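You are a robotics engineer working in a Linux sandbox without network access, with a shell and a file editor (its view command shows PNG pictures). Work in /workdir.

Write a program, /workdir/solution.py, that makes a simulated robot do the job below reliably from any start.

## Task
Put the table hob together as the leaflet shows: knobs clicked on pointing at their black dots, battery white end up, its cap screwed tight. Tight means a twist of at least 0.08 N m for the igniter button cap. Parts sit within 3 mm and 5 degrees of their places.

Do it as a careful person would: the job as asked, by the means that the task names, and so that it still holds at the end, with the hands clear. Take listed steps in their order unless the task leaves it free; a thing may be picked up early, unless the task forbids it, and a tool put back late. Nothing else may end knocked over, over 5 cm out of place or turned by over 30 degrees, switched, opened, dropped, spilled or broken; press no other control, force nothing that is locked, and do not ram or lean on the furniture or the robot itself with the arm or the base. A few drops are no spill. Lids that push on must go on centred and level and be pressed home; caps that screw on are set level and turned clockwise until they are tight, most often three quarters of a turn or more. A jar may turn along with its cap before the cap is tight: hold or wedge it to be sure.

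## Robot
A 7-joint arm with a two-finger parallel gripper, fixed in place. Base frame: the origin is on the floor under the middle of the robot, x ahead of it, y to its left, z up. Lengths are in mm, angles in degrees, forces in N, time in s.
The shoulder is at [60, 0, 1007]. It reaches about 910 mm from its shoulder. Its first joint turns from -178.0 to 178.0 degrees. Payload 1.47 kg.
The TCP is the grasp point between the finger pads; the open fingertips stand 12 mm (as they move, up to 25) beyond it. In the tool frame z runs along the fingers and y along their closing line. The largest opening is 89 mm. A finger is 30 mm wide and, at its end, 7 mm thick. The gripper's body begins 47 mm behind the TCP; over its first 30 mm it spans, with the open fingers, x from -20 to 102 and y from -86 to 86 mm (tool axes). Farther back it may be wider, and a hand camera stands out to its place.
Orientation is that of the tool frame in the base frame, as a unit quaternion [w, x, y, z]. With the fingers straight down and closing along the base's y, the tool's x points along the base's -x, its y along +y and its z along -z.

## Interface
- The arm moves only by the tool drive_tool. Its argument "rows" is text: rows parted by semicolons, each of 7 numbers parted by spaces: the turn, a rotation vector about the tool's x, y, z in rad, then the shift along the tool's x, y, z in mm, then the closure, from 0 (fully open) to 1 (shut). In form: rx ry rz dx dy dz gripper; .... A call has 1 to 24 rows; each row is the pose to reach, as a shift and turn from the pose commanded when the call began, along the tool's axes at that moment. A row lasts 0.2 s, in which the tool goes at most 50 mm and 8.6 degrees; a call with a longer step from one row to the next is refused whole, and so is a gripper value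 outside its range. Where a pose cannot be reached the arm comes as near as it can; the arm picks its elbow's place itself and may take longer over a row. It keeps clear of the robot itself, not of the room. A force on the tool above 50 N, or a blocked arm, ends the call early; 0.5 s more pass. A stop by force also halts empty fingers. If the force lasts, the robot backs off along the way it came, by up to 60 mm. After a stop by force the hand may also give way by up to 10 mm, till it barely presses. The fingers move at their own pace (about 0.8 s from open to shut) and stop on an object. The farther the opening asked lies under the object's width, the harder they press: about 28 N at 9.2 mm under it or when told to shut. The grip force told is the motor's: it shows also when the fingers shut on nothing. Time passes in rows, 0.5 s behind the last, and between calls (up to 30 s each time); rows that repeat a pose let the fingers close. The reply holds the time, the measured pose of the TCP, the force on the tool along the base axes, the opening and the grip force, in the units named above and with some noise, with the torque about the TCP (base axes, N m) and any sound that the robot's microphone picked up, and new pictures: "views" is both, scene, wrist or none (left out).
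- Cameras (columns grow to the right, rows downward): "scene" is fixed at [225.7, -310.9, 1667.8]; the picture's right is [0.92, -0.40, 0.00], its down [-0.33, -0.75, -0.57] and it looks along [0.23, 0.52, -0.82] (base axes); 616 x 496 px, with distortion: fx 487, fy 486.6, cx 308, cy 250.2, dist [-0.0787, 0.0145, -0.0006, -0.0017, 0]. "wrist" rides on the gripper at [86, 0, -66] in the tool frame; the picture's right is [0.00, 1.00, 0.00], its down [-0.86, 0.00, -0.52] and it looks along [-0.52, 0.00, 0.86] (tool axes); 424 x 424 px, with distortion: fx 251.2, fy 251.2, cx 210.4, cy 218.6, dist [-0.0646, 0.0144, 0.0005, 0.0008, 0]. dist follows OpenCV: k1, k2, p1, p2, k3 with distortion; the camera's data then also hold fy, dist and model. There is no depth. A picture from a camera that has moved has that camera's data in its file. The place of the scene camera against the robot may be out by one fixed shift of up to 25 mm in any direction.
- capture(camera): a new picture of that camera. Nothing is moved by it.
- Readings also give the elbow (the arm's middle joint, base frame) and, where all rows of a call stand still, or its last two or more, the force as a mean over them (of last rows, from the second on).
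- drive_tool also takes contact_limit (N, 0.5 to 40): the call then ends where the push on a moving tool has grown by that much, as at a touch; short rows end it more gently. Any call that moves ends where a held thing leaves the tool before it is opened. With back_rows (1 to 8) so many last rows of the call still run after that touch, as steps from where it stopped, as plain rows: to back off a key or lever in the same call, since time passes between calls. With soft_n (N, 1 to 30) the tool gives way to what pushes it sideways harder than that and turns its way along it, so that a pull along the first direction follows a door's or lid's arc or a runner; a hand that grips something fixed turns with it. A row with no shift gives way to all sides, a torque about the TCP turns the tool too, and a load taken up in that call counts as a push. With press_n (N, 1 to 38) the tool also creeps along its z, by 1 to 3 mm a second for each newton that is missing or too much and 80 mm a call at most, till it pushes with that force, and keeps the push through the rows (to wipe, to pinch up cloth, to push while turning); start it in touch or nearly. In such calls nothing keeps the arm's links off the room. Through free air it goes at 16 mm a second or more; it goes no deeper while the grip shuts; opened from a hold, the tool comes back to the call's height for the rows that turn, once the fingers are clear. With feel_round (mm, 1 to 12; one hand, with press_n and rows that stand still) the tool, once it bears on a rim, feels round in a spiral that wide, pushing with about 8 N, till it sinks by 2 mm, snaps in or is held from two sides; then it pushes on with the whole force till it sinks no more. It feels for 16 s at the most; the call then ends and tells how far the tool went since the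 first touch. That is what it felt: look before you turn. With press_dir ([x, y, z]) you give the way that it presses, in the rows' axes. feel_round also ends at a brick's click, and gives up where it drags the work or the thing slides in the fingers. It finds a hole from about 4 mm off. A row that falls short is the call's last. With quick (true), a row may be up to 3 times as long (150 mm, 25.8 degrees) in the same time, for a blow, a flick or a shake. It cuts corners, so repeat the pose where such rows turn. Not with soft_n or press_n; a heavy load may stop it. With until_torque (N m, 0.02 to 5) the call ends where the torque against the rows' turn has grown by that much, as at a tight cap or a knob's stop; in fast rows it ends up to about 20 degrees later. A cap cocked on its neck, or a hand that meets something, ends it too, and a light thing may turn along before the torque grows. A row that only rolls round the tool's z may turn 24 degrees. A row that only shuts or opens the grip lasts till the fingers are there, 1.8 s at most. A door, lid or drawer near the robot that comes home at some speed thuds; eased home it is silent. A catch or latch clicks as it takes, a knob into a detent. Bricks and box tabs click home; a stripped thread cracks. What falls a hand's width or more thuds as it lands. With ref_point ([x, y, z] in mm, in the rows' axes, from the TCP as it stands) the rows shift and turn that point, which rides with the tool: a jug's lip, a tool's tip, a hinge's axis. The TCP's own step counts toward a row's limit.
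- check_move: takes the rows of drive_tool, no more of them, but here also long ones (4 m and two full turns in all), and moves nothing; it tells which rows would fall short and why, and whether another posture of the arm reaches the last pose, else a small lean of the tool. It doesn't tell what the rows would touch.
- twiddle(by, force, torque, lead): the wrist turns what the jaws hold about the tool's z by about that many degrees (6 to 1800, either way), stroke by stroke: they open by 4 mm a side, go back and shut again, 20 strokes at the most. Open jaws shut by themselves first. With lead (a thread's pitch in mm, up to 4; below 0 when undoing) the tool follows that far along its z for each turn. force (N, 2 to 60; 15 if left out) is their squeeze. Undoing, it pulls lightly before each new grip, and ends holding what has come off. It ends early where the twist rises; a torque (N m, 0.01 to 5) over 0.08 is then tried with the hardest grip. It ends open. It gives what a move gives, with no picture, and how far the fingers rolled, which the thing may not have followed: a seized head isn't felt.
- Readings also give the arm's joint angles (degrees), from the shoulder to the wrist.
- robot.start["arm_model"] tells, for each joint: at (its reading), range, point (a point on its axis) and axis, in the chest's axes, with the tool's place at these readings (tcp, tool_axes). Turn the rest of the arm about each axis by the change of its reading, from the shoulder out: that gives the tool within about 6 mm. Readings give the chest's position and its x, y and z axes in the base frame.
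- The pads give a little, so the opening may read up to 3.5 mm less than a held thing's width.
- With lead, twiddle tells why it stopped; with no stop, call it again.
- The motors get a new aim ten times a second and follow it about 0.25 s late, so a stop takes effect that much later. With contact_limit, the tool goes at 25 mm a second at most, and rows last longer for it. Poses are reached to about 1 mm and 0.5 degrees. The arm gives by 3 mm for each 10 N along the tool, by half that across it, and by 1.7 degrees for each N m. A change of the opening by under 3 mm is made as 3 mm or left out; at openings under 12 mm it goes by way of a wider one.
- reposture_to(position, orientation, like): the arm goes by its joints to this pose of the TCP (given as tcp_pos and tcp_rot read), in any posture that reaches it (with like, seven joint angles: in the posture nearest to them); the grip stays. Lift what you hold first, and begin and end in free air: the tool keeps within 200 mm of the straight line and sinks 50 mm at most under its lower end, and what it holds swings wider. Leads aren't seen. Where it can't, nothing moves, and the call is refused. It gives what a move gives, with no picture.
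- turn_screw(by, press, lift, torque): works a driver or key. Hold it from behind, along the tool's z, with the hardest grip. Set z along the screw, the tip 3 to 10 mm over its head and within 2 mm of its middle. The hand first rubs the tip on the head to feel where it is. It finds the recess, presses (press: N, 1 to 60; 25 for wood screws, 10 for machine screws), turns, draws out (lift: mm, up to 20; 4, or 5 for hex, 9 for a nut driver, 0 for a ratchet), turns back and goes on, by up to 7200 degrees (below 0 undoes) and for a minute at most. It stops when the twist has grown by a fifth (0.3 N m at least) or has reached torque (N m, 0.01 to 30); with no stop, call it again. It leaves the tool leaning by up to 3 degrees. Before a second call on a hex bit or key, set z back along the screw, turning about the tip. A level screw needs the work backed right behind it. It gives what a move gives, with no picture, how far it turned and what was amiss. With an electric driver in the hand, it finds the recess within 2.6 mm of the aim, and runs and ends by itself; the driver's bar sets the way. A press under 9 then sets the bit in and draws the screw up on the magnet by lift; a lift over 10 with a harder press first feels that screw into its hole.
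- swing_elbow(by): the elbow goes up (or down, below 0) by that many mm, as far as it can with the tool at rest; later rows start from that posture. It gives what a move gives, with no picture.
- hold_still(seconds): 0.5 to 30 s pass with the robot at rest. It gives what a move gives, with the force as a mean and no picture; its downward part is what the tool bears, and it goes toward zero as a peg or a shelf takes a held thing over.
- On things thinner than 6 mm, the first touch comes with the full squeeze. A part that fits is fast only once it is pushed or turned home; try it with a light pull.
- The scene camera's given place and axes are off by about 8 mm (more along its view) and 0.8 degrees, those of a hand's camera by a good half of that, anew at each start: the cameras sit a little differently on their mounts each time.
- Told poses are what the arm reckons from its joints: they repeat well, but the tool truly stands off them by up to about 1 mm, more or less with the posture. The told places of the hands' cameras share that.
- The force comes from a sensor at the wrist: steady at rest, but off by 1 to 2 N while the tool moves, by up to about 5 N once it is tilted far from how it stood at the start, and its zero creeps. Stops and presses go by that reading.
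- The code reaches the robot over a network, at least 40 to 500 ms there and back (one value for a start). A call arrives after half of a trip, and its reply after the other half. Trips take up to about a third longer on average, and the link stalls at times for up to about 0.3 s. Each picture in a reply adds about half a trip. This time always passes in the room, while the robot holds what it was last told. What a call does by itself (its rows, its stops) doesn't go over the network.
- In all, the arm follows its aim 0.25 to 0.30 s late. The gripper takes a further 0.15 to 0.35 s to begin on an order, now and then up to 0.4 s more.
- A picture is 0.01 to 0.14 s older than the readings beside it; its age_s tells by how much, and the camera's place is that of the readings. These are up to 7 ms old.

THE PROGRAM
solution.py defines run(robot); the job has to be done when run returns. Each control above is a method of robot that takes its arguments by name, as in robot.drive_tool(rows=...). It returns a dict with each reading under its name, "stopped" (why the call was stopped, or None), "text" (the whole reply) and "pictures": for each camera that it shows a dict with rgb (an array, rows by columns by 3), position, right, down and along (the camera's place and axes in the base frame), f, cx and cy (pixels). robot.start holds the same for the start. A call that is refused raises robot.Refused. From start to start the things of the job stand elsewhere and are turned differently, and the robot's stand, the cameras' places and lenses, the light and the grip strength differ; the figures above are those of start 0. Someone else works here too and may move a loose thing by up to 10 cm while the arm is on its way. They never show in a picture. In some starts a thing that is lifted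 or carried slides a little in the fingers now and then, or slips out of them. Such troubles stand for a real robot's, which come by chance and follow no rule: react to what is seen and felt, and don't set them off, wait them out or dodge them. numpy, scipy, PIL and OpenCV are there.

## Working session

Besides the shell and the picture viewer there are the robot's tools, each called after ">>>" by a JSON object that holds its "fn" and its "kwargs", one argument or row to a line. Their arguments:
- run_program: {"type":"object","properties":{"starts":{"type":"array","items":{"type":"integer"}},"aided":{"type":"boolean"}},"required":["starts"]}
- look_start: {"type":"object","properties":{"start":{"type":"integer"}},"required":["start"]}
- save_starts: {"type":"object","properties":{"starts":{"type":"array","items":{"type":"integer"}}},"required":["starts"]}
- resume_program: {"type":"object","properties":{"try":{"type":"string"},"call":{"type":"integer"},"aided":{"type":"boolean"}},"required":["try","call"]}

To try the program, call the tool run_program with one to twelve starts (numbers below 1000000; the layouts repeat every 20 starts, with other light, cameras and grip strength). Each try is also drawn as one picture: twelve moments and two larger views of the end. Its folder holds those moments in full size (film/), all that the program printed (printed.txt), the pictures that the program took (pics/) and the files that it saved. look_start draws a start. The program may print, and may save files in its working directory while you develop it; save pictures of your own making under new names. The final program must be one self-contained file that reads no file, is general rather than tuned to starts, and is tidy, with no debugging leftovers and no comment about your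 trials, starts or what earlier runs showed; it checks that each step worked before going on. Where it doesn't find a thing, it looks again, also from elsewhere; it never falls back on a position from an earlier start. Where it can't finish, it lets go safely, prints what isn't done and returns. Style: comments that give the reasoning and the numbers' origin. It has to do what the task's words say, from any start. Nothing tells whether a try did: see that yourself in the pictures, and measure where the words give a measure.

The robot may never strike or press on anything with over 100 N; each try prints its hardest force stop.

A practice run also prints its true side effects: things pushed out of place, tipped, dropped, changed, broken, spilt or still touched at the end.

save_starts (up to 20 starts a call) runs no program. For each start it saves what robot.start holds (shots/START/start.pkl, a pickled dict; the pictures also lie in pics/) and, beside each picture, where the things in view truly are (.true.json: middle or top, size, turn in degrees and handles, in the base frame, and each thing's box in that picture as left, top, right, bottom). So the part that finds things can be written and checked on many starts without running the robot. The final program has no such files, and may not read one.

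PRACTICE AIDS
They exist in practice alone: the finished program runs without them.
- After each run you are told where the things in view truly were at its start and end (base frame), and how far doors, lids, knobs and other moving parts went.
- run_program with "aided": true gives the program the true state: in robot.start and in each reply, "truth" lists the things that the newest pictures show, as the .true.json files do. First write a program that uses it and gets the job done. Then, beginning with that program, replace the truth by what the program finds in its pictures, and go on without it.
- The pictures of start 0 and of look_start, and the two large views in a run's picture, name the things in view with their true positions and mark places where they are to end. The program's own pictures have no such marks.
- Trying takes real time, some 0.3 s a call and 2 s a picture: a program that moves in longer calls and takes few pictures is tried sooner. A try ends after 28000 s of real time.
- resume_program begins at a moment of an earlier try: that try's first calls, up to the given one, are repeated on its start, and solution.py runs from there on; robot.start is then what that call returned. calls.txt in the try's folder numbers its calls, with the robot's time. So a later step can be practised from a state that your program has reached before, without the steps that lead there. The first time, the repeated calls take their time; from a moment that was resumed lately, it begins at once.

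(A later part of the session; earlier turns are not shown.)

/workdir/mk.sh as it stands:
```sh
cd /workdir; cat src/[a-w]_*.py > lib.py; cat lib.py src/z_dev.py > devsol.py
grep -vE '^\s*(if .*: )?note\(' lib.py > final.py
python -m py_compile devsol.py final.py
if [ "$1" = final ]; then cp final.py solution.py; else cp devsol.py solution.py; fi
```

>>> {"fn": "run_program", "kwargs": {
  "starts": [112,113,114,115,116,117,118,119,122,125,129,135]
}}

```text
start 112: the program ran to its end; ended at 583 s after 317 calls; force stops 0; side effects: none; picture: runs/036_start112/film.png
truly, at the start (base frame, mm): drip dish middle [515.0, 330.0, 747.0], turned -170.0 degrees; large burner head middle [440.0, 190.0, 753.0], turned -10.0 degrees; large burner cap middle [436.0, 81.0, 747.0], turned 180.0 degrees; pan support middle [691.0, 331.0, 767.0], turned -93.0 degrees; drip dish middle [557.0, -255.0, 747.0], turned -174.0 degrees; small burner head middle [437.0, -94.0, 753.0], turned -87.0 degrees; small burner cap middle [488.0, -3.0, 747.0], turned -116.0 degrees; pan support middle [756.0, -249.0, 767.0], turned -103.0 degrees; battery middle [391.0, 1.0, 765.0], turned 140.0 degrees; hob knob middle [391.0, 307.0, 752.0], turned -85.0 degrees; hob knob middle [388.0, -194.0, 752.0], turned 136.0 degrees; igniter button cap middle [373.0, -65.0, 756.0], turned -80.0 degrees; table hob middle [655.0, 50.0, 784.0], turned -90.0 degrees
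truly, at the end (base frame, mm): drip dish middle [681.0, 140.0, 809.0], turned -154.0 degrees; large burner head middle [680.0, 140.0, 820.0], turned -90.0 degrees; large burner cap middle [680.0, 140.0, 833.0], turned 180.0 degrees; pan support middle [681.0, 141.0, 829.0], turned -90.0 degrees; drip dish middle [680.0, -41.0, 809.0], turned -143.0 degrees; small burner head middle [680.0, -40.0, 820.0], turned -90.0 degrees; small burner cap middle [679.0, -40.0, 833.0], turned -101.0 degrees; pan support middle [680.0, -40.0, 829.0], turned -90.0 degrees; hob knob middle [575.0, 88.0, 816.0], turned -90.0 degrees; hob knob middle [575.0, 12.0, 816.0], turned -90.0 degrees; igniter button cap middle [575.0, -88.0, 821.0], turned -80.0 degrees; table hob middle [655.0, 50.0, 784.0], turned -90.0 degrees; leaflet middle [912.0, 96.0, 873.0], turned -93.0 degrees
large burner head: the fingers closed to 0 mm, not on the part
The hob is together.

start 113: the program ran to its end; ended at 544 s after 278 calls; force stops 0; side effects: none; picture: runs/036_start113/film.png
truly, at the start (base frame, mm): drip dish middle [337.0, 347.0, 747.0], turned -68.0 degrees; large burner head middle [368.0, 198.0, 753.0], turned -118.0 degrees; large burner cap middle [369.0, 92.0, 747.0], turned 175.0 degrees; pan support middle [629.0, 347.0, 767.0], turned -160.0 degrees; drip dish middle [420.0, -228.0, 747.0], turned 176.0 degrees; small burner head middle [379.0, -95.0, 753.0], turned -8.0 degrees; small burner cap middle [364.0, 15.0, 747.0], turned -169.0 degrees; pan support middle [596.0, -235.0, 767.0], turned -22.0 degrees; battery middle [266.0, 163.0, 765.0], turned -12.0 degrees; hob knob middle [280.0, 220.0, 752.0], turned 17.0 degrees; hob knob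 middle [306.0, -184.0, 752.0], turned -148.0 degrees; igniter button cap middle [297.0, 34.0, 756.0], turned -159.0 degrees; table hob middle [555.0, 50.0, 784.0], turned -90.0 degrees
truly, at the end (base frame, mm): drip dish middle [581.0, 139.0, 809.0], turned -97.0 degrees; large burner head middle [581.0, 139.0, 820.0], turned -90.0 degrees; large burner cap middle [581.0, 139.0, 833.0], turned 159.0 degrees; pan support middle [582.0, 140.0, 829.0], turned 180.0 degrees; drip dish middle [580.0, -41.0, 809.0], turned -153.0 degrees; small burner head middle [581.0, -41.0, 820.0], turned -90.0 degrees; small burner cap middle [581.0, -41.0, 833.0], turned 176.0 degrees; pan support middle [581.0, -41.0, 829.0], turned 0.0 degrees; hob knob middle [475.0, 88.0, 816.0], turned -90.0 degrees; hob knob middle [475.0, 12.0, 816.0], turned -90.0 degrees; igniter button cap middle [475.0, -88.0, 821.0], turned 171.0 degrees; table hob middle [555.0, 50.0, 784.0], turned -90.0 degrees
The hob is together.

start 114: the program ran to its end; ended at 497 s after 276 calls; force stops 0; side effects: none; picture: runs/036_start114/film.png
truly, at the start (base frame, mm): drip dish middle [375.0, 397.0, 747.0], turned -71.0 degrees; large burner head middle [373.0, 245.0, 753.0], turned -127.0 degrees; large burner cap middle [334.0, 129.0, 747.0], turned 176.0 degrees; pan support middle [552.0, 381.0, 767.0], turned -1.0 degrees; drip dish middle [408.0, -178.0, 747.0], turned 178.0 degrees; small burner head middle [385.0, -53.0, 753.0], turned -68.0 degrees; small burner cap middle [382.0, 42.0, 747.0], turned 167.0 degrees; pan support middle [578.0, -180.0, 767.0], turned 84.0 degrees; battery middle [327.0, 53.0, 765.0], turned -119.0 degrees; hob knob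 middle [267.0, 270.0, 752.0], turned -145.0 degrees; hob knob middle [287.0, -154.0, 752.0], turned -65.0 degrees; igniter button cap middle [280.0, -22.0, 756.0], turned 140.0 degrees; light switch rocker middle [0.0, 486.0, 1143.0], turned to -7.0 degrees (shut -7.0, open 7.0)
truly, at the end (base frame, mm): drip dish middle [581.0, 190.0, 809.0], turned -100.0 degrees; large burner head middle [581.0, 190.0, 820.0], turned -90.0 degrees; large burner cap middle [581.0, 190.0, 833.0], turned 161.0 degrees; pan support middle [580.0, 190.0, 829.0], turned 0.0 degrees; drip dish middle [580.0, 10.0, 809.0], turned -151.0 degrees; small burner head middle [580.0, 10.0, 820.0], turned -90.0 degrees; small burner cap middle [579.0, 10.0, 833.0], turned -178.0 degrees; pan support middle [580.0, 9.0, 829.0], turned 180.0 degrees; hob knob middle [475.0, 138.0, 816.0], turned -90.0 degrees; hob knob middle [475.0, 62.0, 816.0], turned -90.0 degrees; igniter button cap middle [475.0, -38.0, 821.0], turned 140.0 degrees; table hob middle [555.0, 100.0, 784.0], turned -90.0 degrees; leaflet middle [813.0, 50.0, 873.0], turned -92.0 degrees
truly, parts that move: light switch rocker turns from -7 (shut) to 7 (open) degrees: -7 at the start, -7 to -7 on the way, -7 at the end
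The hob is together.

start 115: the program ran to its end; ended at 539 s after 275 calls; force stops 0; side effects: none; picture: runs/036_start115/film.png
truly, at the start (base frame, mm): drip dish middle [409.0, 473.0, 747.0], turned 178.0 degrees; large burner head middle [373.0, 338.0, 753.0], turned -115.0 degrees; large burner cap middle [380.0, 234.0, 747.0], turned -160.0 degrees; pan support middle [591.0, 491.0, 767.0], turned 41.0 degrees; drip dish middle [463.0, -92.0, 747.0], turned 147.0 degrees; small burner head middle [287.0, 110.0, 753.0], turned 180.0 degrees; small burner cap middle [364.0, 103.0, 747.0], turned -162.0 degrees; pan support middle [685.0, -101.0, 767.0], turned -85.0 degrees; battery middle [324.0, 175.0, 765.0], turned 93.0 degrees; hob knob middle [307.0, 360.0, 752.0], turned -92.0 degrees; hob knob middle [333.0, 21.0, 752.0], turned -98.0 degrees; igniter button cap middle [337.0, -90.0, 756.0], turned -162.0 degrees; light switch rocker middle [0.0, 586.0, 1143.0], turned to -7.0 degrees (shut -7.0, open 7.0); table hob middle [555.0, 200.0, 784.0], turned -90.0 degrees
truly, at the end (base frame, mm): drip dish middle [581.0, 289.0, 809.0], turned 149.0 degrees; large burner head middle [581.0, 289.0, 820.0], turned -90.0 degrees; large burner cap middle [581.0, 290.0, 833.0], turned -160.0 degrees; pan support middle [581.0, 289.0, 829.0], turned 0.0 degrees; drip dish middle [581.0, 109.0, 809.0], turned 147.0 degrees; small burner head middle [581.0, 110.0, 820.0], turned -90.0 degrees; small burner cap middle [581.0, 109.0, 833.0], turned -161.0 degrees; pan support middle [581.0, 109.0, 829.0], turned 0.0 degrees; hob knob middle [475.0, 238.0, 816.0], turned -90.0 degrees; hob knob middle [475.0, 162.0, 816.0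], turned -90.0 degrees; igniter button cap middle [475.0, 62.0, 821.0], turned -132.0 degrees; table hob middle [555.0, 200.0, 784.0], turned -90.0 degrees
truly, parts that move: light switch rocker turns from -7 (shut) to 7 (open) degrees: -7 at the start, -7 to -7 on the way, -7 at the end
The hob is together.

start 116: the program ran to its end; ended at 496 s after 275 calls; force stops 0; side effects: none; picture: runs/036_start116/film.png
truly, at the start (base frame, mm): drip dish middle [678.0, -59.0, 747.0], turned 134.0 degrees; large burner head middle [536.0, -136.0, 753.0], turned -152.0 degrees; large burner cap middle [450.0, -184.0, 747.0], turned 134.0 degrees; pan support middle [862.0, -221.0, 767.0], turned -167.0 degrees; drip dish middle [255.0, -439.0, 747.0], turned 126.0 degrees; small burner head middle [328.0, -323.0, 753.0], turned -97.0 degrees; small burner cap middle [393.0, -249.0, 747.0], turned 147.0 degrees; pan support middle [376.0, -564.0, 767.0], turned -136.0 degrees; battery middle [433.0, -117.0, 765.0], turned -121.0 degrees; hob knob middle [505.0, -71.0, 752.0], turned -100.0 degrees; hob knob middle [206.0, -321.0, 752.0], turned 146.0 degrees; igniter button cap middle [310.0, -209.0, 756.0], turned 55.0 degrees
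truly, at the end (base frame, mm): drip dish middle [650.0, -312.0, 809.0], turned 74.0 degrees; large burner head middle [651.0, -312.0, 820.0], turned -136.0 degrees; large burner cap middle [651.0, -312.0, 833.0], turned 134.0 degrees; pan support middle [651.0, -312.0, 829.0], turned -135.0 degrees; drip dish middle [523.0, -439.0, 809.0], turned 171.0 degrees; small burner head middle [524.0, -438.0, 820.0], turned -135.0 degrees; small burner cap middle [523.0, -438.0, 833.0], turned 117.0 degrees; pan support middle [523.0, -439.0, 829.0], turned -45.0 degrees; hob knob middle [540.0, -274.0, 816.0], turned -135.0 degrees; hob knob middle [486.0, -327.0, 816.0], turned -135.0 degrees; igniter button cap middle [415.0, -398.0, 821.0], turned 55.0 degrees; table hob middle [569.0, -357.0, 784.0], turned -135.0 degrees; leaflet middle [696.0, -584.0, 873.0], turned -141.0 degrees
The hob is together.

start 117: the program ran to its end; ended at 563 s after 294 calls; force stops 0; side effects: none; picture: runs/036_start117/film.png
truly, at the start (base frame, mm): drip dish middle [409.0, 343.0, 747.0], turned -172.0 degrees; large burner head middle [332.0, 179.0, 753.0], turned -115.0 degrees; large burner cap middle [389.0, 83.0, 747.0], turned -177.0 degrees; pan support middle [609.0, 344.0, 767.0], turned 105.0 degrees; drip dish middle [405.0, -247.0, 747.0], turned -10.0 degrees; small burner head middle [352.0, -105.0, 753.0], turned -41.0 degrees; small burner cap middle [373.0, 11.0, 747.0], turned -180.0 degrees; pan support middle [710.0, -265.0, 767.0], turned 76.0 degrees; battery middle [283.0, 77.0, 765.0], turned -83.0 degrees; hob knob middle [290.0, 319.0, 752.0], turned 37.0 degrees; hob knob middle [289.0, -249.0, 752.0], turned -100.0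 degrees; igniter button cap middle [301.0, 5.0, 756.0], turned -129.0 degrees; table hob middle [555.0, 50.0, 784.0], turned -90.0 degrees; tap knob middle [520.0, -375.0, 755.0], turned 180.0 degrees; leaflet middle [834.0, 50.0, 873.0], turned -90.0 degrees; red index cap middle [420.0, -380.0, 748.0], turned 180.0 degrees
truly, at the end (base frame, mm): drip dish middle [580.0, 140.0, 809.0], turned 158.0 degrees; large burner head middle [581.0, 140.0, 820.0], turned -91.0 degrees; large burner cap middle [581.0, 140.0, 833.0], turned 33.0 degrees; pan support middle [581.0, 140.0, 829.0], turned 90.0 degrees; drip dish middle [581.0, -40.0, 809.0], turned 37.0 degrees; small burner head middle [580.0, -40.0, 820.0], turned -90.0 degrees; small burner cap middle [580.0, -40.0, 833.0], turned 150.0 degrees; pan support middle [581.0, -40.0, 829.0], turned 90.0 degrees; hob knob middle [475.0, 88.0, 816.0], turned -90.0 degrees; hob knob middle [475.0, 12.0, 816.0], turned -90.0 degrees; igniter button cap middle [475.0, -88.0, 821.0], turned -144.0 degrees; table hob middle [555.0, 50.0, 784.0], turned -90.0 degrees
The hob is together.

start 118: the program ran to its end; ended at 526 s after 280 calls; force stops 0; side effects: none; picture: runs/036_start118/film.png
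truly, at the start (base frame, mm): drip dish middle [443.0, 434.0, 747.0], turned 82.0 degrees; large burner head middle [473.0, 288.0, 753.0], turned -115.0 degrees; large burner cap middle [485.0, 185.0, 747.0], turned -177.0 degrees; pan support middle [656.0, 424.0, 767.0], turned -94.0 degrees; drip dish middle [568.0, -138.0, 747.0], turned -170.0 degrees; small burner head middle [489.0, -3.0, 753.0], turned -75.0 degrees; small burner cap middle [492.0, 107.0, 747.0], turned -167.0 degrees; pan support middle [767.0, -157.0, 767.0], turned -65.0 degrees; battery middle [418.0, 106.0, 765.0], turned -170.0 degrees; hob knob middle [382.0, 261.0, 752.0], turned 46.0 degrees; hob knob middle [405.0, -107.0, 752.0], turned 23.0 degrees; igniter button cap middle [408.0, 4.0, 756.0], turned -57.0 degrees
truly, at the end (base frame, mm): drip dish middle [681.0, 240.0, 809.0], turned 37.0 degrees; large burner head middle [681.0, 240.0, 820.0], turned -90.0 degrees; large burner cap middle [681.0, 239.0, 833.0], turned 33.0 degrees; pan support middle [681.0, 240.0, 829.0], turned -90.0 degrees; drip dish middle [681.0, 59.0, 809.0], turned -140.0 degrees; small burner head middle [680.0, 59.0, 820.0], turned -90.0 degrees; small burner cap middle [681.0, 59.0, 833.0], turned 27.0 degrees; pan support middle [681.0, 59.0, 829.0], turned 0.0 degrees; hob knob middle [575.0, 188.0, 816.0], turned -90.0 degrees; hob knob middle [575.0, 112.0, 816.0], turned -90.0 degrees; igniter button cap middle [575.0, 12.0, 821.0], turned -57.0 degrees; table hob middle [655.0, 150.0, 784.0], turned -90.0 degrees; leaflet middle [900.0, 223.0, 873.0], turned -86.0 degrees
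The hob is together.

start 119: the program ran to its end; ended at 668 s after 360 calls; force stops 0; side effects: none; picture: runs/036_start119/film.png
truly, at the start (base frame, mm): drip dish middle [522.0, 405.0, 747.0], turned 73.0 degrees; large burner head middle [521.0, 234.0, 753.0], turned -124.0 degrees; large burner cap middle [520.0, 133.0, 747.0], turned 175.0 degrees; pan support middle [748.0, 393.0, 767.0], turned 89.0 degrees; drip dish middle [553.0, -175.0, 747.0], turned 176.0 degrees; small burner head middle [534.0, -40.0, 753.0], turned -60.0 degrees; small burner cap middle [516.0, 48.0, 747.0], turned -178.0 degrees; pan support middle [762.0, -210.0, 767.0], turned 6.0 degrees; battery middle [452.0, 119.0, 765.0], turned 171.0 degrees; hob knob middle [429.0, 194.0, 752.0], turned -72.0 degrees; hob knob middle [449.0, -62.0, 752.0], turned 97.0 degrees; igniter button cap middle [455.0, 1.0, 756.0], turned -160.0 degrees
truly, at the end (base frame, mm): drip dish middle [731.0, 189.0, 809.0], turned 28.0 degrees; large burner head middle [731.0, 190.0, 820.0], turned -91.0 degrees; large burner cap middle [731.0, 190.0, 833.0], turned 171.0 degrees; pan support middle [732.0, 189.0, 829.0], turned 90.0 degrees; drip dish middle [730.0, 9.0, 809.0], turned -169.0 degrees; small burner head middle [731.0, 10.0, 820.0], turned -92.0 degrees; small burner cap middle [731.0, 9.0, 833.0], turned -163.0 degrees; pan support middle [731.0, 9.0, 829.0], turned 90.0 degrees; hob knob middle [625.0, 138.0, 816.0], turned -90.0 degrees; hob knob middle [625.0, 62.0, 816.0], turned -90.0 degrees; igniter button cap middle [625.0, -38.0, 821.0], turned -160.0 degrees; table hob middle [705.0, 100.0, 784.0], turned -90.0 degrees; leaflet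 middle [959.0, 68.0, 873.0], turned -92.0 degrees
large burner head: the fingers closed to 0 mm, not on the part
large burner head: it slipped out
The hob is together.

start 122: the program ran to its end; ended at 529 s after 305 calls; force stops 0; side effects: none; picture: runs/036_start122/film.png
truly, at the start (base frame, mm): drip dish middle [449.0, 422.0, 747.0], turned 93.0 degrees; large burner head middle [470.0, 293.0, 753.0], turned -109.0 degrees; large burner cap middle [457.0, 118.0, 747.0], turned 176.0 degrees; pan support middle [631.0, 374.0, 767.0], turned -90.0 degrees; drip dish middle [558.0, -162.0, 747.0], turned 179.0 degrees; small burner head middle [390.0, -225.0, 753.0], turned 90.0 degrees; small burner cap middle [431.0, 43.0, 747.0], turned -174.0 degrees; pan support middle [800.0, -259.0, 767.0], turned -63.0 degrees; battery middle [439.0, 220.0, 765.0], turned -101.0 degrees; hob knob middle [381.0, 222.0, 752.0], turned -3.0 degrees; hob knob middle [505.0, -20.0, 752.0], turned -88.0 degrees; igniter button cap middle [457.0, -120.0, 756.0], turned 14.0 degrees; table hob middle [655.0, 100.0, 784.0], turned -90.0 degrees
truly, at the end (base frame, mm): drip dish middle [680.0, 189.0, 809.0], turned 64.0 degrees; large burner head middle [681.0, 190.0, 820.0], turned -90.0 degrees; large burner cap middle [680.0, 190.0, 833.0], turned 161.0 degrees; pan support middle [680.0, 189.0, 829.0], turned -90.0 degrees; drip dish middle [681.0, 10.0, 809.0], turned -152.0 degrees; small burner head middle [680.0, 10.0, 820.0], turned -90.0 degrees; small burner cap middle [679.0, 10.0, 833.0], turned -174.0 degrees; pan support middle [680.0, 10.0, 829.0], turned 0.0 degrees; hob knob middle [575.0, 62.0, 816.0], turned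 -90.0 degrees; hob knob middle [575.0, 138.0, 816.0], turned -90.0 degrees; igniter button cap middle [575.0, -38.0, 821.0], turned 29.0 degrees; table hob middle [655.0, 100.0, 784.0], turned -90.0 degrees; leaflet middle [905.0, 87.0, 873.0], turned -83.0 degrees
left pan support: it is not where it was seen
The hob is together.

start 125: the program ran to its end; ended at 743 s after 380 calls; force stops 0; side effects: none; picture: runs/036_start125/film.png
truly, at the start (base frame, mm): drip dish middle [405.0, 425.0, 747.0], turned 180.0 degrees; large burner head middle [317.0, 301.0, 753.0], turned 90.0 degrees; large burner cap middle [361.0, 200.0, 747.0], turned 164.0 degrees; pan support middle [583.0, 453.0, 767.0], turned -43.0 degrees; drip dish middle [361.0, -135.0, 747.0], turned -172.0 degrees; small burner head middle [386.0, 0.0, 753.0], turned -67.0 degrees; small burner cap middle [369.0, 113.0, 747.0], turned -25.0 degrees; pan support middle [572.0, -154.0, 767.0], turned -178.0 degrees; battery middle [312.0, 135.0, 765.0], turned 10.0 degrees; hob knob middle [292.0, 396.0, 752.0], turned -168.0 degrees; hob knob middle [298.0, -1.0, 752.0], turned 133.0 degrees; igniter button cap middle [289.0, 63.0, 756.0], turned 162.0 degrees
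truly, at the end (base frame, mm): drip dish middle [580.0, 240.0, 809.0], turned 136.0 degrees; large burner head middle [581.0, 240.0, 820.0], turned -90.0 degrees; large burner cap middle [581.0, 240.0, 833.0], turned 164.0 degrees; pan support middle [580.0, 240.0, 829.0], turned 0.0 degrees; drip dish middle [581.0, 59.0, 809.0], turned -95.0 degrees; small burner head middle [581.0, 60.0, 820.0], turned -90.0 degrees; small burner cap middle [580.0, 60.0, 833.0], turned -55.0 degrees; pan support middle [581.0, 59.0, 829.0], turned -90.0 degrees; hob knob middle [475.0, 112.0, 816.0], turned -90.0 degrees; hob knob middle [475.0, 188.0, 816.0], turned -90.0 degrees; igniter button cap middle [475.0, 12.0, 821.0], turned 148.0 degrees; table hob middle [555.0, 150.0, 784.0], turned -90.0 degrees
right drip dish: the fingers met something on their way down
right pan support: it slipped out
left knob: it slipped out
The hob is together.

start 129: the program ran to its end; ended at 511 s after 280 calls; force stops 0; side effects: none; picture: runs/036_start129/film.png
truly, at the start (base frame, mm): drip dish middle [535.0, 436.0, 747.0], turned -178.0 degrees; large burner head middle [463.0, 296.0, 753.0], turned -3.0 degrees; large burner cap middle [442.0, 191.0, 747.0], turned -172.0 degrees; pan support middle [713.0, 440.0, 767.0], turned -95.0 degrees; drip dish middle [550.0, -132.0, 747.0], turned -89.0 degrees; small burner head middle [397.0, -131.0, 753.0], turned -179.0 degrees; small burner cap middle [442.0, 105.0, 747.0], turned 162.0 degrees; pan support middle [715.0, -146.0, 767.0], turned -82.0 degrees; battery middle [387.0, 256.0, 765.0], turned 92.0 degrees; hob knob middle [402.0, 490.0, 752.0], turned -14.0 degrees; hob knob middle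 [412.0, -62.0, 752.0], turned -107.0 degrees; igniter button cap middle [451.0, 3.0, 756.0], turned 39.0 degrees; tap knob middle [435.0, -260.0, 755.0], turned 180.0 degrees; table hob middle [655.0, 150.0, 784.0], turned -90.0 degrees
truly, at the end (base frame, mm): drip dish middle [681.0, 239.0, 809.0], turned -148.0 degrees; large burner head middle [681.0, 240.0, 820.0], turned -90.0 degrees; large burner cap middle [681.0, 239.0, 833.0], turned -172.0 degrees; pan support middle [681.0, 239.0, 829.0], turned -90.0 degrees; drip dish middle [681.0, 59.0, 809.0], turned -57.0 degrees; small burner head middle [681.0, 60.0, 820.0], turned -90.0 degrees; small burner cap middle [681.0, 60.0, 833.0], turned 147.0 degrees; pan support middle [680.0, 60.0, 829.0], turned 0.0 degrees; hob knob middle [575.0, 112.0, 816.0], turned -90.0 degrees; hob knob middle [575.0, 188.0, 816.0], turned -90.0 degrees; igniter button cap middle [575.0, 12.0, 821.0], turned 54.0 degrees; table hob middle [655.0, 150.0, 784.0], turned -90.0 degrees; leaflet middle [918.0, 222.0, 873.0], turned -92.0 degrees
The hob is together.

start 135: the program ran to its end; ended at 569 s after 275 calls; force stops 0; side effects: none; picture: runs/036_start135/film.png
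truly, at the start (base frame, mm): drip dish middle [409.0, 473.0, 747.0], turned 178.0 degrees; large burner head middle [373.0, 338.0, 753.0], turned -115.0 degrees; large burner cap middle [380.0, 234.0, 747.0], turned -160.0 degrees; pan support middle [591.0, 491.0, 767.0], turned 41.0 degrees; drip dish middle [463.0, -92.0, 747.0], turned 147.0 degrees; small burner head middle [287.0, 110.0, 753.0], turned 180.0 degrees; small burner cap middle [364.0, 103.0, 747.0], turned -162.0 degrees; pan support middle [685.0, -101.0, 767.0], turned -85.0 degrees; battery middle [324.0, 175.0, 765.0], turned 93.0 degrees; hob knob middle [307.0, 360.0, 752.0], turned -92.0 degrees; hob knob middle [333.0, 21.0, 752.0], turned -98.0 degrees; igniter button cap middle [337.0, -90.0, 756.0], turned -162.0 degrees; table hob middle [555.0, 200.0, 784.0], turned -90.0 degrees
truly, at the end (base frame, mm): drip dish middle [581.0, 290.0, 809.0], turned 148.0 degrees; large burner head middle [581.0, 290.0, 820.0], turned -91.0 degrees; large burner cap middle [581.0, 289.0, 833.0], turned -160.0 degrees; pan support middle [581.0, 289.0, 829.0], turned 0.0 degrees; drip dish middle [581.0, 109.0, 809.0], turned 146.0 degrees; small burner head middle [581.0, 110.0, 820.0], turned -90.0 degrees; small burner cap middle [581.0, 109.0, 833.0], turned -161.0 degrees; pan support middle [581.0, 109.0, 829.0], turned 0.0 degrees; hob knob middle [475.0, 238.0, 816.0], turned -90.0 degrees; hob knob middle [475.0, 162.0, 816.0], turned -90.0 degrees; igniter button cap middle [475.0, 62.0, 821.0], turned -132.0 degrees; table hob middle [555.0, 200.0, 784.0], turned -90.0 degrees
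The hob is together.
```

```bash
cd /workdir; python sm.py 036 | sed 's/feel stopped in row 3: it sank and bears again, or is held from two si/feel/g' | cut -c1-260; grep -h "^feel" runs/036*/log.txt | sed 's/stopped in.*measured one//' | head -20
```

```text
036_start112 OK ['697 cpu 26'] strokes 1089 1 ['[0.14, 0.12, 0.16, 0.14, 0.28]']
  large burner head 0 108.6: !! large burner head: the fingers closed to 0 mm, not on the part
036_start113 OK ['636 cpu 36'] strokes 1079 1 ['[0.29, 0.23]']
  small burner head 0 165.4: confirm [0.6 0.6] 0.56 0
  large burner cap 0 208.6: set [0.1 1.2 0. 0.]
  left pan support 0 271.9: [30] look [-0.7 0.1 -0.1] 0.67 60 89
036_start114 OK ['609 cpu 17'] strokes 1080 1 ['[0.08, 0.12, 0.16, 0.22, 0.2]']

036_start115 OK ['676 cpu 16'] strokes 1078 1 ['[0.26, 0.29]']
  left knob 0 320.5: set [0.8 10.4 0.3 0.1]; feel
036_start116 OK ['634 cpu 15'] strokes 1079 1 ['[0.15, 0.19, 0.19, 0.23]']
  left pan support 0 229.8: gripped 6.0 45 20
036_start117 OK ['707 cpu 16'] strokes 1091 1 ['[0.08, 0.13, 0.13, 0.2, 0.17, 0.19, 0.16, 0.16, 0.16, 0.15, 0.15, 0.12, 0.1, 0.05, 0.11]']

036_start118 OK ['638 cpu 15'] strokes 1080 1 ['[0.33, 0.29]']
  right knob 0 344.5: set [1. 10.7 0.1 0.4]; feel
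036_start119 OK ['784 cpu 35'] strokes 1080 1 ['[0.14, 0.11, 0.13, 0.33]']
  large burner head 0 113.8: !! large burner head: the fingers closed to 0 mm, not on the part
  large burner head 1 130.0: SLIP at [548.0, 325.6, 878.3] 198.6; !! large burner head: it slipped out
  small burner head 0 277.5: [41] held [-0.4 0. 0.6 -0. -0.1 -0.1] 0.58
  left knob 0 447.5: set [0.3 10.5 0.1 0.1]; feel
  right knob 0 486.7: [60] held [1.2 0.3 -4.6 -0. 0.2 0.] 0.92
036_start122 OK ['647 cpu 22'] strokes 1079 1 ['[0.33, 0.33]']
  left pan support 0 225.2: [29] look [6.8 -2.9 14.] 0.09 60 89; !! left pan support: it is not where it was seen
036_start125 OK ['800 cpu 34'] strokes 1079 1 ['[0.11, 0.14, 0.27]']
  right drip dish 0 82.3: !! right drip dish: the fingers met something on their way down
  right pan support 0 353.7: SLIP at [530.2, -116.8, 912.9] 372.1; !! right pan support: it slipped out
  left knob 0 448.4: HEARD thud 473.0; SLIP at [389.8, 97.8, 866.5] 473.0; !! left knob: it slipped out
  right knob 0 555.5: [71] held [1.1 0.7 -2.8 0. 0.2 0.] 0.96
036_start129 OK ['674 cpu 16'] strokes 1079 1 ['[0.13, 0.12, 0.13, 0.18, 0.22]']
  right knob 0 318.2: gripped 14.0 90 16
036_start135 OK ['659 cpu 16'] strokes 1079 1 ['[0.19, 0.21]']
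  right knob 0 370.8: set [0.6 10.1 0.3 0.1]; feel
feel   [ 0.3 -0.1 -0.3]
feel   [-0.  -0.  -0.2]
feel   [-0.6 -0.   0.1]
feel   [ 0.1 -0.1 -0.3]
```

```bash
cd /workdir && sh mk.sh final && cmp final.py solution.py && diff lib.py solution.py | grep -c '^>' ; grep -n "open(\|pickle\|import \|print(\|truth" solution.py; sed -n '/^def turn_by_slots/,/^def match_near/p;/^def match_held/,/^# ----/p;/    def insert/,/    def set_down/p' solution.py; cp -r src src_036
```

```text
0
10:from functools import lru_cache
11:from itertools import islice, product
13:import cv2
14:import numpy as np
15:from scipy import ndimage
16:from scipy.spatial.transform import Rotation
1983:                print(f"While putting it back: {trouble}")
1999:                print(f"{step.words}: {trouble}")
2019:        print(f"Stopped: {trouble}")
2021:    print("Not done: " + ", ".join(left) if left else "The hob is together.")
def turn_by_slots(view, kind, frame):
    """A head's pose with its turn set right to the nearest slot. Under the hand its notch lies in
    shadow, but the dark slots round its crown tell the turn to half a degree."""
    count = SLOTS[kind]
    angles = np.linspace(0, 2 * np.pi, 16 * count, endpoint=False)
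    out = np.c_[np.cos(angles), np.sin(angles), 0 * angles]
    pixels = view.project(carry(frame, out * (kind.radius - 9.9) + 22 * UP))[None]
    eye = carry(inverse(frame), view.camera[:3, 3]) * (1, 1, 0)
    weight = np.maximum(out @ eye / np.linalg.norm(eye) - 0.7, 0) * sample(view.mask, pixels)[0]
    light = np.log(sample(view.rgb, pixels)[0].sum(1) + 10)
    dark = ndimage.uniform_filter1d(light, 16, mode="wrap") - light
    wave = (weight * dark) @ np.exp(1j * count * angles)
    # Slots in sight make the brightness swing by 3 % or more.
    turn = np.degrees(np.angle(wave)) / count if abs(wave) > 0.02 * weight.sum() else 0
    return frame @ upright(yaw=turn)


def match_near(views, kind, guess, others):
def match_held(view, kind, grip, others):
    """The tool's pose on a held part, which may have slid, swung or turned between the pads since
    grip was measured, and the share of its edges found."""
    tool, hiding = view.tool, (kind.solids, others)
    guess = tool @ inverse(grip)
    edges = kind.edges[~kind.is_mark] if kind in SLOTS else kind.edges
    # The two wide parts are held off their middle and sag; the others sit square in the pads.
    lean, turn = (2, 2 * shows_turn([view], kind, guess, others)) if kind.radius > 50 else (0.4, 0)
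    frame, share = fit([view], edges, guess, (1.5, 1.5, 1, lean, lean, turn), *hiding)
    pads = tool @ pose((0, 0, 18))
    slides = lattice(range(-9, 10), (-1, 0, 1), range(-6, 16)) @ tool[:3, :3].T
    for swings, margin in (((0,), 0.06), ((-4, 4, -8, 8, -13, 13, -19, 19), 0.1)):
        if share < 0.88:
            frames = [pads @ pose(turn=(0, swing, 0)) @ inverse(pads) @ guess for swing in swings]
            slid = search([view], edges, frames, slides, *hiding)
            slid = fit([view], edges, slid, (3, 3, 3, lean, lean, turn), *hiding)
            frame, share = slid if slid[1] > share + margin else (frame, share)

    def notch_merit(head):
        """The notch decides between neighbouring slots, and a small turn is the likelier one."""
        found = fit([view], kind.edges[kind.is_mark], head, (0, 0, 0, 0, 0, 0.3), *hiding, (2,))[1]
        return found - abs(difference(guess, head)[5]) / 25

    if kind in SLOTS:
        neighbours = np.array([0, -360, 360]) / SLOTS[kind]
        frame = max(spun(turn_by_slots(view, kind, frame), neighbours), key=notch_merit)
    return inverse(frame) @ tool, share


# ---------------------------------------------------------------------------------------------
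    def insert(self, step, seat):
        """Set the held part into its seat. Where it catches, a small part feels round for it; a
        wide one, which that would lever out of the fingers, is aimed anew."""
        arm, height = self.arm, step.entry + headroom(step.kind)
        for _ in range(3):
            seen = self.aim_at(seat, height)
            if self.settles(seen):
                return
            if step.kind.radius < 50:
                arm.drive([arm.aim] * 3, press_n=8, feel_round=3)
                if step.on:
                    # That leaves a cap at the edge of its 2 mm of play, so it is drawn back.
                    middle = seen @ self.grip
                    arm.move(raised(middle, arm.aim[2, 3] + 1 - middle[2, 3]), contact_limit=4)
                if self.settles(seen):
                    return
            arm.travel(raised(arm.aim, seen[2, 3] + height - self.held.pose[2, 3]))
        raise Trouble("it does not go into its place")

    def set_down(self, target):
```

>>> {"fn": "run_program", "kwargs": {
  "starts": [200,201,202,203,204,205,206,207,208,209]
}}

```text
start 200: the program ran to its end; ended at 574 s after 319 calls; force stops 0; side effects: none; picture: runs/037_start200/film.png
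truly, at the start (base frame, mm): drip dish middle [425.0, 530.0, 747.0], turned 80.0 degrees; large burner head middle [419.0, 379.0, 753.0], turned -121.0 degrees; large burner cap middle [433.0, 239.0, 747.0], turned -177.0 degrees; pan support middle [620.0, 514.0, 767.0], turned 121.0 degrees; drip dish middle [455.0, -71.0, 747.0], turned -173.0 degrees; small burner head middle [439.0, 57.0, 753.0], turned 10.0 degrees; small burner cap middle [434.0, 137.0, 747.0], turned -143.0 degrees; pan support middle [657.0, -91.0, 767.0], turned -172.0 degrees; battery middle [375.0, 241.0, 765.0], turned -175.0 degrees; hob knob middle [327.0, 312.0, 752.0], turned 118.0 degrees; hob knob middle [336.0, -87.0, 752.0], turned 171.0 degrees; igniter button cap middle [367.0, 79.0, 756.0], turned -72.0 degrees
truly, at the end (base frame, mm): drip dish middle [630.0, 289.0, 809.0], turned 51.0 degrees; large burner head middle [631.0, 290.0, 820.0], turned -90.0 degrees; large burner cap middle [630.0, 291.0, 833.0], turned 48.0 degrees; pan support middle [630.0, 290.0, 829.0], turned 90.0 degrees; drip dish middle [631.0, 109.0, 809.0], turned -159.0 degrees; small burner head middle [630.0, 110.0, 820.0], turned -90.0 degrees; small burner cap middle [630.0, 110.0, 833.0], turned -114.0 degrees; pan support middle [630.0, 110.0, 829.0], turned -90.0 degrees; hob knob middle [525.0, 238.0, 816.0], turned -90.0 degrees; hob knob middle [524.0, 162.0, 816.0], turned -90.0 degrees; igniter button cap middle [524.0, 62.0, 821.0], turned -62.0 degrees; table hob middle [605.0, 200.0, 784.0], turned -90.0 degrees; leaflet middle [862.0, 214.0, 873.0], turned -88.0 degrees
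igniter button cap: it slipped out
The hob is together.

start 201: the program ran to its end; ended at 558 s after 285 calls; force stops 0; side effects: none; picture: runs/037_start201/film.png
truly, at the start (base frame, mm): drip dish middle [396.0, 330.0, 747.0], turned -176.0 degrees; large burner head middle [370.0, 186.0, 753.0], turned -117.0 degrees; large burner cap middle [390.0, 77.0, 747.0], turned 176.0 degrees; pan support middle [572.0, 336.0, 767.0], turned -99.0 degrees; drip dish middle [418.0, -243.0, 747.0], turned -177.0 degrees; small burner head middle [375.0, -87.0, 753.0], turned -58.0 degrees; small burner cap middle [363.0, 1.0, 747.0], turned 172.0 degrees; pan support middle [574.0, -215.0, 767.0], turned -91.0 degrees; battery middle [329.0, 54.0, 765.0], turned 179.0 degrees; hob knob middle [295.0, 100.0, 752.0], turned 170.0 degrees; hob knob middle [298.0, -227.0, 752.0], turned 22.0 degrees; igniter button cap middle [290.0, -121.0, 756.0], turned -92.0 degrees; light switch rocker middle [0.0, 436.0, 1143.0], turned to -7.0 degrees (shut -7.0, open 7.0)
truly, at the end (base frame, mm): drip dish middle [580.0, 140.0, 809.0], turned 140.0 degrees; large burner head middle [581.0, 140.0, 820.0], turned -90.0 degrees; large burner cap middle [581.0, 139.0, 833.0], turned -154.0 degrees; pan support middle [581.0, 140.0, 829.0], turned -90.0 degrees; drip dish middle [581.0, -41.0, 809.0], turned -132.0 degrees; small burner head middle [580.0, -40.0, 820.0], turned -90.0 degrees; small burner cap middle [580.0, -40.0, 833.0], turned -173.0 degrees; pan support middle [581.0, -40.0, 829.0], turned -90.0 degrees; hob knob middle [475.0, 88.0, 816.0], turned -90.0 degrees; hob knob middle [475.0, 12.0, 816.0], turned -91.0 degrees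; igniter button cap middle [475.0, -88.0, 821.0], turned -77.0 degrees; table hob middle [555.0, 50.0, 784.0], turned -90.0 degrees; leaflet middle [789.0, 76.0, 873.0], turned -91.0 degrees
truly, parts that move: light switch rocker turns from -7 (shut) to 7 (open) degrees: -7 at the start, -7 to -7 on the way, -7 at the end
The hob is together.

start 202: the program ran to its end; ended at 570 s after 276 calls; force stops 0; side effects: none; picture: runs/037_start202/film.png
truly, at the start (base frame, mm): drip dish middle [449.0, 422.0, 747.0], turned 93.0 degrees; large burner head middle [469.0, 294.0, 753.0], turned -109.0 degrees; large burner cap middle [457.0, 118.0, 747.0], turned 176.0 degrees; pan support middle [631.0, 374.0, 767.0], turned -90.0 degrees; drip dish middle [558.0, -162.0, 747.0], turned 179.0 degrees; small burner head middle [390.0, -225.0, 753.0], turned 90.0 degrees; small burner cap middle [431.0, 43.0, 747.0], turned -174.0 degrees; pan support middle [800.0, -259.0, 767.0], turned -63.0 degrees; battery middle [439.0, 220.0, 765.0], turned -101.0 degrees; hob knob middle [381.0, 222.0, 752.0], turned -3.0 degrees; hob knob middle [505.0, -20.0, 752.0], turned -88.0 degrees; igniter button cap middle [457.0, -120.0, 756.0], turned 14.0 degrees; table hob middle [655.0, 100.0, 784.0], turned -90.0 degrees; light switch rocker middle [100.0, 486.0, 1143.0], turned to -7.0 degrees (shut -7.0, open 7.0)
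truly, at the end (base frame, mm): drip dish middle [681.0, 190.0, 809.0], turned 64.0 degrees; large burner head middle [681.0, 190.0, 820.0], turned -90.0 degrees; large burner cap middle [681.0, 190.0, 833.0], turned 161.0 degrees; pan support middle [681.0, 191.0, 829.0], turned -90.0 degrees; drip dish middle [681.0, 10.0, 809.0], turned -151.0 degrees; small burner head middle [680.0, 9.0, 820.0], turned -90.0 degrees; small burner cap middle [680.0, 10.0, 833.0], turned -174.0 degrees; pan support middle [680.0, 10.0, 829.0], turned 0.0 degrees; hob knob middle [575.0, 62.0, 816.0], turned -90.0 degrees; hob knob middle [575.0, 138.0, 816.0], turned -90.0 degrees; igniter button cap middle [575.0, -38.0, 821.0], turned 29.0 degrees; table hob middle [655.0, 100.0, 784.0], turned -90.0 degrees; leaflet middle [905.0, 88.0, 873.0], turned -83.0 degrees
truly, parts that move: light switch rocker turns from -7 (shut) to 7 (open) degrees: -7 at the start, -7 to -7 on the way, -7 at the end
The hob is together.

start 203: the program ran to its end; ended at 645 s after 312 calls; force stops 0; side effects: none; picture: runs/037_start203/film.png
truly, at the start (base frame, mm): drip dish middle [462.0, 422.0, 747.0], turned -178.0 degrees; large burner head middle [292.0, 212.0, 753.0], turned 92.0 degrees; large burner cap middle [386.0, 265.0, 747.0], turned 16.0 degrees; pan support middle [617.0, 413.0, 767.0], turned -91.0 degrees; drip dish middle [395.0, -134.0, 747.0], turned -172.0 degrees; small burner head middle [389.0, 95.0, 753.0], turned 83.0 degrees; small burner cap middle [388.0, 7.0, 747.0], turned -177.0 degrees; pan support middle [610.0, -118.0, 767.0], turned 88.0 degrees; battery middle [268.0, 146.0, 765.0], turned 36.0 degrees; hob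 knob middle [331.0, 353.0, 752.0], turned -83.0 degrees; hob knob middle [323.0, -19.0, 752.0], turned 56.0 degrees; igniter button cap middle [323.0, 71.0, 756.0], turned 170.0 degrees; table hob middle [555.0, 150.0, 784.0], turned -90.0 degrees
truly, at the end (base frame, mm): drip dish middle [579.0, 241.0, 809.0], turned -132.0 degrees; large burner head middle [581.0, 240.0, 820.0], turned -91.0 degrees; large burner cap middle [581.0, 239.0, 833.0], turned 31.0 degrees; pan support middle [580.0, 240.0, 829.0], turned -90.0 degrees; drip dish middle [580.0, 59.0, 809.0], turned -125.0 degrees; small burner head middle [580.0, 60.0, 820.0], turned -90.0 degrees; small burner cap middle [580.0, 60.0, 833.0], turned 153.0 degrees; pan support middle [581.0, 59.0, 829.0], turned 180.0 degrees; hob knob middle [475.0, 188.0, 816.0], turned -90.0 degrees; hob knob middle [475.0, 112.0, 816.0], turned -90.0 degrees; igniter button cap middle [475.0, 12.0, 821.0], turned 155.0 degrees; table hob middle [555.0, 150.0, 784.0], turned -90.0 degrees
truly, parts that move: light switch rocker turns from -7 (shut) to 7 (open) degrees: -7 at the start, -7 to -7 on the way, -7 at the end
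right drip dish: the fingers closed to 0 mm, not on the part
The hob is together.

start 204: the program ran to its end; ended at 565 s after 311 calls; force stops 0; side effects: none; picture: runs/037_start204/film.png
truly, at the start (base frame, mm): drip dish middle [402.0, 304.0, 747.0], turned 178.0 degrees; large burner head middle [374.0, 143.0, 753.0], turned -124.0 degrees; large burner cap middle [355.0, 35.0, 747.0], turned 119.0 degrees; pan support middle [587.0, 287.0, 767.0], turned -100.0 degrees; drip dish middle [426.0, -275.0, 747.0], turned -176.0 degrees; small burner head middle [384.0, -139.0, 753.0], turned -72.0 degrees; small burner cap middle [349.0, -44.0, 747.0], turned 170.0 degrees; pan support middle [600.0, -275.0, 767.0], turned 170.0 degrees; battery middle [289.0, 6.0, 765.0], turned 90.0 degrees; hob knob middle [294.0, 297.0, 752.0], turned 5.0 degrees; hob knob middle [288.0, -221.0, 752.0], turned -108.0 degrees; igniter button cap middle [305.0, -127.0, 756.0], turned -57.0 degrees
truly, at the end (base frame, mm): drip dish middle [580.0, 89.0, 809.0], turned 149.0 degrees; large burner head middle [579.0, 90.0, 820.0], turned -90.0 degrees; large burner cap middle [580.0, 90.0, 833.0], turned 149.0 degrees; pan support middle [579.0, 89.0, 829.0], turned -90.0 degrees; drip dish middle [580.0, -91.0, 809.0], turned -144.0 degrees; small burner head middle [580.0, -90.0, 820.0], turned -90.0 degrees; small burner cap middle [579.0, -90.0, 833.0], turned 170.0 degrees; pan support middle [580.0, -90.0, 829.0], turned 180.0 degrees; hob knob middle [475.0, -38.0, 816.0], turned -90.0 degrees; hob knob middle [475.0, 38.0, 816.0], turned -90.0 degrees; igniter button cap middle [475.0, -138.0, 821.0], turned -42.0 degrees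; table hob middle [555.0, 0.0, 784.0], turned -90.0 degrees; leaflet middle [817.0, -10.0, 873.0], turned -88.0 degrees
The hob is together.

start 205: the program ran to its end; ended at 595 s after 324 calls; force stops 0; side effects: none; picture: runs/037_start205/film.png
truly, at the start (base frame, mm): drip dish middle [405.0, 425.0, 747.0], turned 180.0 degrees; large burner head middle [317.0, 301.0, 753.0], turned 90.0 degrees; large burner cap middle [361.0, 200.0, 747.0], turned 164.0 degrees; pan support middle [583.0, 453.0, 767.0], turned -43.0 degrees; drip dish middle [361.0, -135.0, 747.0], turned -172.0 degrees; small burner head middle [386.0, 0.0, 753.0], turned -67.0 degrees; small burner cap middle [369.0, 113.0, 747.0], turned -25.0 degrees; pan support middle [572.0, -154.0, 767.0], turned -178.0 degrees; battery middle [312.0, 135.0, 765.0], turned 10.0 degrees; hob knob middle [292.0, 396.0, 752.0], turned -168.0 degrees; hob knob middle [298.0, -1.0, 752.0], turned 133.0 degrees; igniter button cap middle [289.0, 63.0, 756.0], turned 162.0 degrees
truly, at the end (base frame, mm): drip dish middle [580.0, 239.0, 809.0], turned 136.0 degrees; large burner head middle [581.0, 240.0, 820.0], turned -90.0 degrees; large burner cap middle [581.0, 240.0, 833.0], turned 164.0 degrees; pan support middle [581.0, 240.0, 829.0], turned 0.0 degrees; drip dish middle [581.0, 60.0, 809.0], turned -128.0 degrees; small burner head middle [581.0, 59.0, 820.0], turned -90.0 degrees; small burner cap middle [581.0, 60.0, 833.0], turned -55.0 degrees; pan support middle [581.0, 60.0, 829.0], turned -90.0 degrees; hob knob middle [475.0, 112.0, 816.0], turned -90.0 degrees; hob knob middle [475.0, 188.0, 816.0], turned -90.0 degrees; igniter button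 cap middle [475.0, 12.0, 821.0], turned 148.0 degrees; table hob middle [555.0, 150.0, 784.0], turned -90.0 degrees
large burner head: it slipped out
The hob is together.

start 206: the program ran to its end; ended at 565 s after 324 calls; force stops 0; side effects: none; picture: runs/037_start206/film.png
truly, at the start (base frame, mm): drip dish middle [392.0, 429.0, 747.0], turned 164.0 degrees; large burner head middle [341.0, 272.0, 753.0], turned -91.0 degrees; large burner cap middle [384.0, 175.0, 747.0], turned 169.0 degrees; pan support middle [571.0, 420.0, 767.0], turned -94.0 degrees; drip dish middle [438.0, -135.0, 747.0], turned 16.0 degrees; small burner head middle [367.0, 14.0, 753.0], turned -59.0 degrees; small burner cap middle [362.0, 99.0, 747.0], turned -89.0 degrees; pan support middle [687.0, -174.0, 767.0], turned 85.0 degrees; battery middle [283.0, 97.0, 765.0], turned 162.0 degrees; hob knob middle [265.0, 366.0, 752.0], turned 54.0 degrees; hob knob middle [295.0, -162.0, 752.0], turned 172.0 degrees; igniter button cap middle [268.0, -9.0, 756.0], turned -6.0 degrees; table hob middle [555.0, 150.0, 784.0], turned -90.0 degrees
truly, at the end (base frame, mm): drip dish middle [581.0, 240.0, 809.0], turned 179.0 degrees; large burner head middle [581.0, 240.0, 820.0], turned -90.0 degrees; large burner cap middle [581.0, 240.0, 833.0], turned -146.0 degrees; pan support middle [580.0, 240.0, 829.0], turned -90.0 degrees; drip dish middle [581.0, 60.0, 809.0], turned 46.0 degrees; small burner head middle [580.0, 60.0, 820.0], turned -90.0 degrees; small burner cap middle [580.0, 60.0, 833.0], turned -119.0 degrees; pan support middle [581.0, 60.0, 829.0], turned -180.0 degrees; hob knob middle [475.0, 188.0, 816.0], turned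 -90.0 degrees; hob knob middle [475.0, 112.0, 816.0], turned -90.0 degrees; igniter button cap middle [475.0, 12.0, 821.0], turned -6.0 degrees; table hob middle [555.0, 150.0, 784.0], turned -90.0 degrees; leaflet middle [792.0, 255.0, 873.0], turned -90.0 degrees
small burner head: it slipped out
The hob is together.

start 207: the program ran to its end; ended at 593 s after 315 calls; force stops 0; side effects: none; picture: runs/037_start207/film.png
truly, at the start (base frame, mm): drip dish middle [455.0, 422.0, 747.0], turned 173.0 degrees; large burner head middle [325.0, 270.0, 753.0], turned -56.0 degrees; large burner cap middle [378.0, 172.0, 747.0], turned 178.0 degrees; pan support middle [681.0, 451.0, 767.0], turned -151.0 degrees; drip dish middle [426.0, -126.0, 747.0], turned -91.0 degrees; small burner head middle [393.0, -8.0, 753.0], turned 96.0 degrees; small burner cap middle [363.0, 73.0, 747.0], turned 34.0 degrees; pan support middle [612.0, -132.0, 767.0], turned -99.0 degrees; battery middle [289.0, 117.0, 765.0], turned -75.0 degrees; hob knob middle [342.0, 481.0, 752.0], turned 162.0 degrees; hob knob middle [306.0, -67.0, 752.0], turned 26.0 degrees; igniter button cap middle [288.0, 17.0, 756.0], turned 146.0 degrees
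truly, at the end (base frame, mm): drip dish middle [580.0, 241.0, 809.0], turned 128.0 degrees; large burner head middle [581.0, 240.0, 820.0], turned -90.0 degrees; large burner cap middle [581.0, 240.0, 833.0], turned 178.0 degrees; pan support middle [580.0, 241.0, 829.0], turned -180.0 degrees; drip dish middle [581.0, 60.0, 809.0], turned -60.0 degrees; small burner head middle [579.0, 60.0, 820.0], turned -90.0 degrees; small burner cap middle [579.0, 60.0, 833.0], turned 34.0 degrees; pan support middle [580.0, 60.0, 829.0], turned 0.0 degrees; hob knob middle [475.0, 112.0, 816.0], turned -90.0 degrees; hob knob middle [475.0, 188.0, 816.0], turned -90.0 degrees; igniter button cap middle [475.0, 12.0, 821.0], turned 145.0 degrees; table hob middle [555.0, 150.0, 784.0], turned -90.0 degrees
The hob is together.

start 208: the program ran to its end; ended at 539 s after 300 calls; force stops 0; side effects: none; picture: runs/037_start208/film.png
truly, at the start (base frame, mm): drip dish middle [476.0, 440.0, 747.0], turned -180.0 degrees; large burner head middle [429.0, 295.0, 753.0], turned 83.0 degrees; large burner cap middle [392.0, 200.0, 747.0], turned -154.0 degrees; pan support middle [650.0, 419.0, 767.0], turned -84.0 degrees; drip dish middle [455.0, -125.0, 747.0], turned 180.0 degrees; small burner head middle [430.0, 7.0, 753.0], turned -60.0 degrees; small burner cap middle [428.0, 107.0, 747.0], turned 173.0 degrees; pan support middle [617.0, -134.0, 767.0], turned -80.0 degrees; battery middle [357.0, 91.0, 765.0], turned -69.0 degrees; hob knob middle [367.0, 387.0, 752.0], turned -22.0 degrees; hob knob middle [359.0, -65.0, 752.0], turned -120.0 degrees; igniter button cap middle [352.0, 35.0, 756.0], turned 60.0 degrees; table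 hob middle [605.0, 150.0, 784.0], turned -90.0 degrees
truly, at the end (base frame, mm): drip dish middle [630.0, 239.0, 809.0], turned 152.0 degrees; large burner head middle [630.0, 240.0, 820.0], turned -90.0 degrees; large burner cap middle [629.0, 239.0, 833.0], turned -154.0 degrees; pan support middle [630.0, 240.0, 829.0], turned -90.0 degrees; drip dish middle [630.0, 59.0, 809.0], turned -148.0 degrees; small burner head middle [630.0, 60.0, 820.0], turned -90.0 degrees; small burner cap middle [629.0, 60.0, 833.0], turned -172.0 degrees; pan support middle [630.0, 59.0, 829.0], turned 0.0 degrees; hob knob middle [525.0, 188.0, 816.0], turned -90.0 degrees; hob knob middle [525.0, 112.0, 816.0], turned -90.0 degrees; igniter button cap middle [525.0, 12.0, 821.0], turned 60.0 degrees; table hob middle [605.0, 150.0, 784.0], turned -90.0 degrees; leaflet middle [876.0, 108.0, 873.0], turned -91.0 degrees
The hob is together.

start 209: the program ran to its end; ended at 753 s after 385 calls; force stops 0; side effects: none; picture: runs/037_start209/film.png
truly, at the start (base frame, mm): drip dish middle [535.0, 436.0, 747.0], turned -178.0 degrees; large burner head middle [463.0, 296.0, 753.0], turned -3.0 degrees; large burner cap middle [442.0, 191.0, 747.0], turned -172.0 degrees; pan support middle [713.0, 440.0, 767.0], turned -95.0 degrees; drip dish middle [550.0, -132.0, 747.0], turned -89.0 degrees; small burner head middle [397.0, -131.0, 753.0], turned -179.0 degrees; small burner cap middle [442.0, 105.0, 747.0], turned 162.0 degrees; pan support middle [715.0, -146.0, 767.0], turned -82.0 degrees; battery middle [387.0, 256.0, 765.0], turned 92.0 degrees; hob knob middle [402.0, 490.0, 752.0], turned -14.0 degrees; hob knob middle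 [412.0, -62.0, 752.0], turned -107.0 degrees; igniter button cap middle [451.0, 3.0, 756.0], turned 39.0 degrees; light switch rocker middle [100.0, 535.0, 1143.0], turned to -7.0 degrees (shut -7.0, open 7.0)
truly, at the end (base frame, mm): drip dish middle [679.0, 239.0, 809.0], turned -149.0 degrees; large burner head middle [680.0, 240.0, 820.0], turned -90.0 degrees; large burner cap middle [680.0, 240.0, 833.0], turned 171.0 degrees; pan support middle [680.0, 240.0, 829.0], turned -90.0 degrees; drip dish middle [680.0, 59.0, 809.0], turned -10.0 degrees; small burner head middle [680.0, 60.0, 820.0], turned -90.0 degrees; small burner cap middle [680.0, 59.0, 833.0], turned 147.0 degrees; pan support middle [680.0, 60.0, 829.0], turned 0.0 degrees; hob knob middle [575.0, 112.0, 816.0], turned -90.0 degrees; hob knob middle [575.0, 188.0, 816.0], turned -90.0 degrees; igniter button cap middle [575.0, 12.0, 821.0], turned 54.0 degrees; table hob middle [655.0, 150.0, 784.0], turned -90.0 degrees; leaflet middle [918.0, 222.0, 873.0], turned -92.0 degrees
truly, parts that move: light switch rocker turns from -7 (shut) to 7 (open) degrees: -7 at the start, -7 to -7 on the way, -7 at the end
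right drip dish: the fingers closed to 0 mm, not on the part
large burner cap: it slipped out
The hob is together.
```

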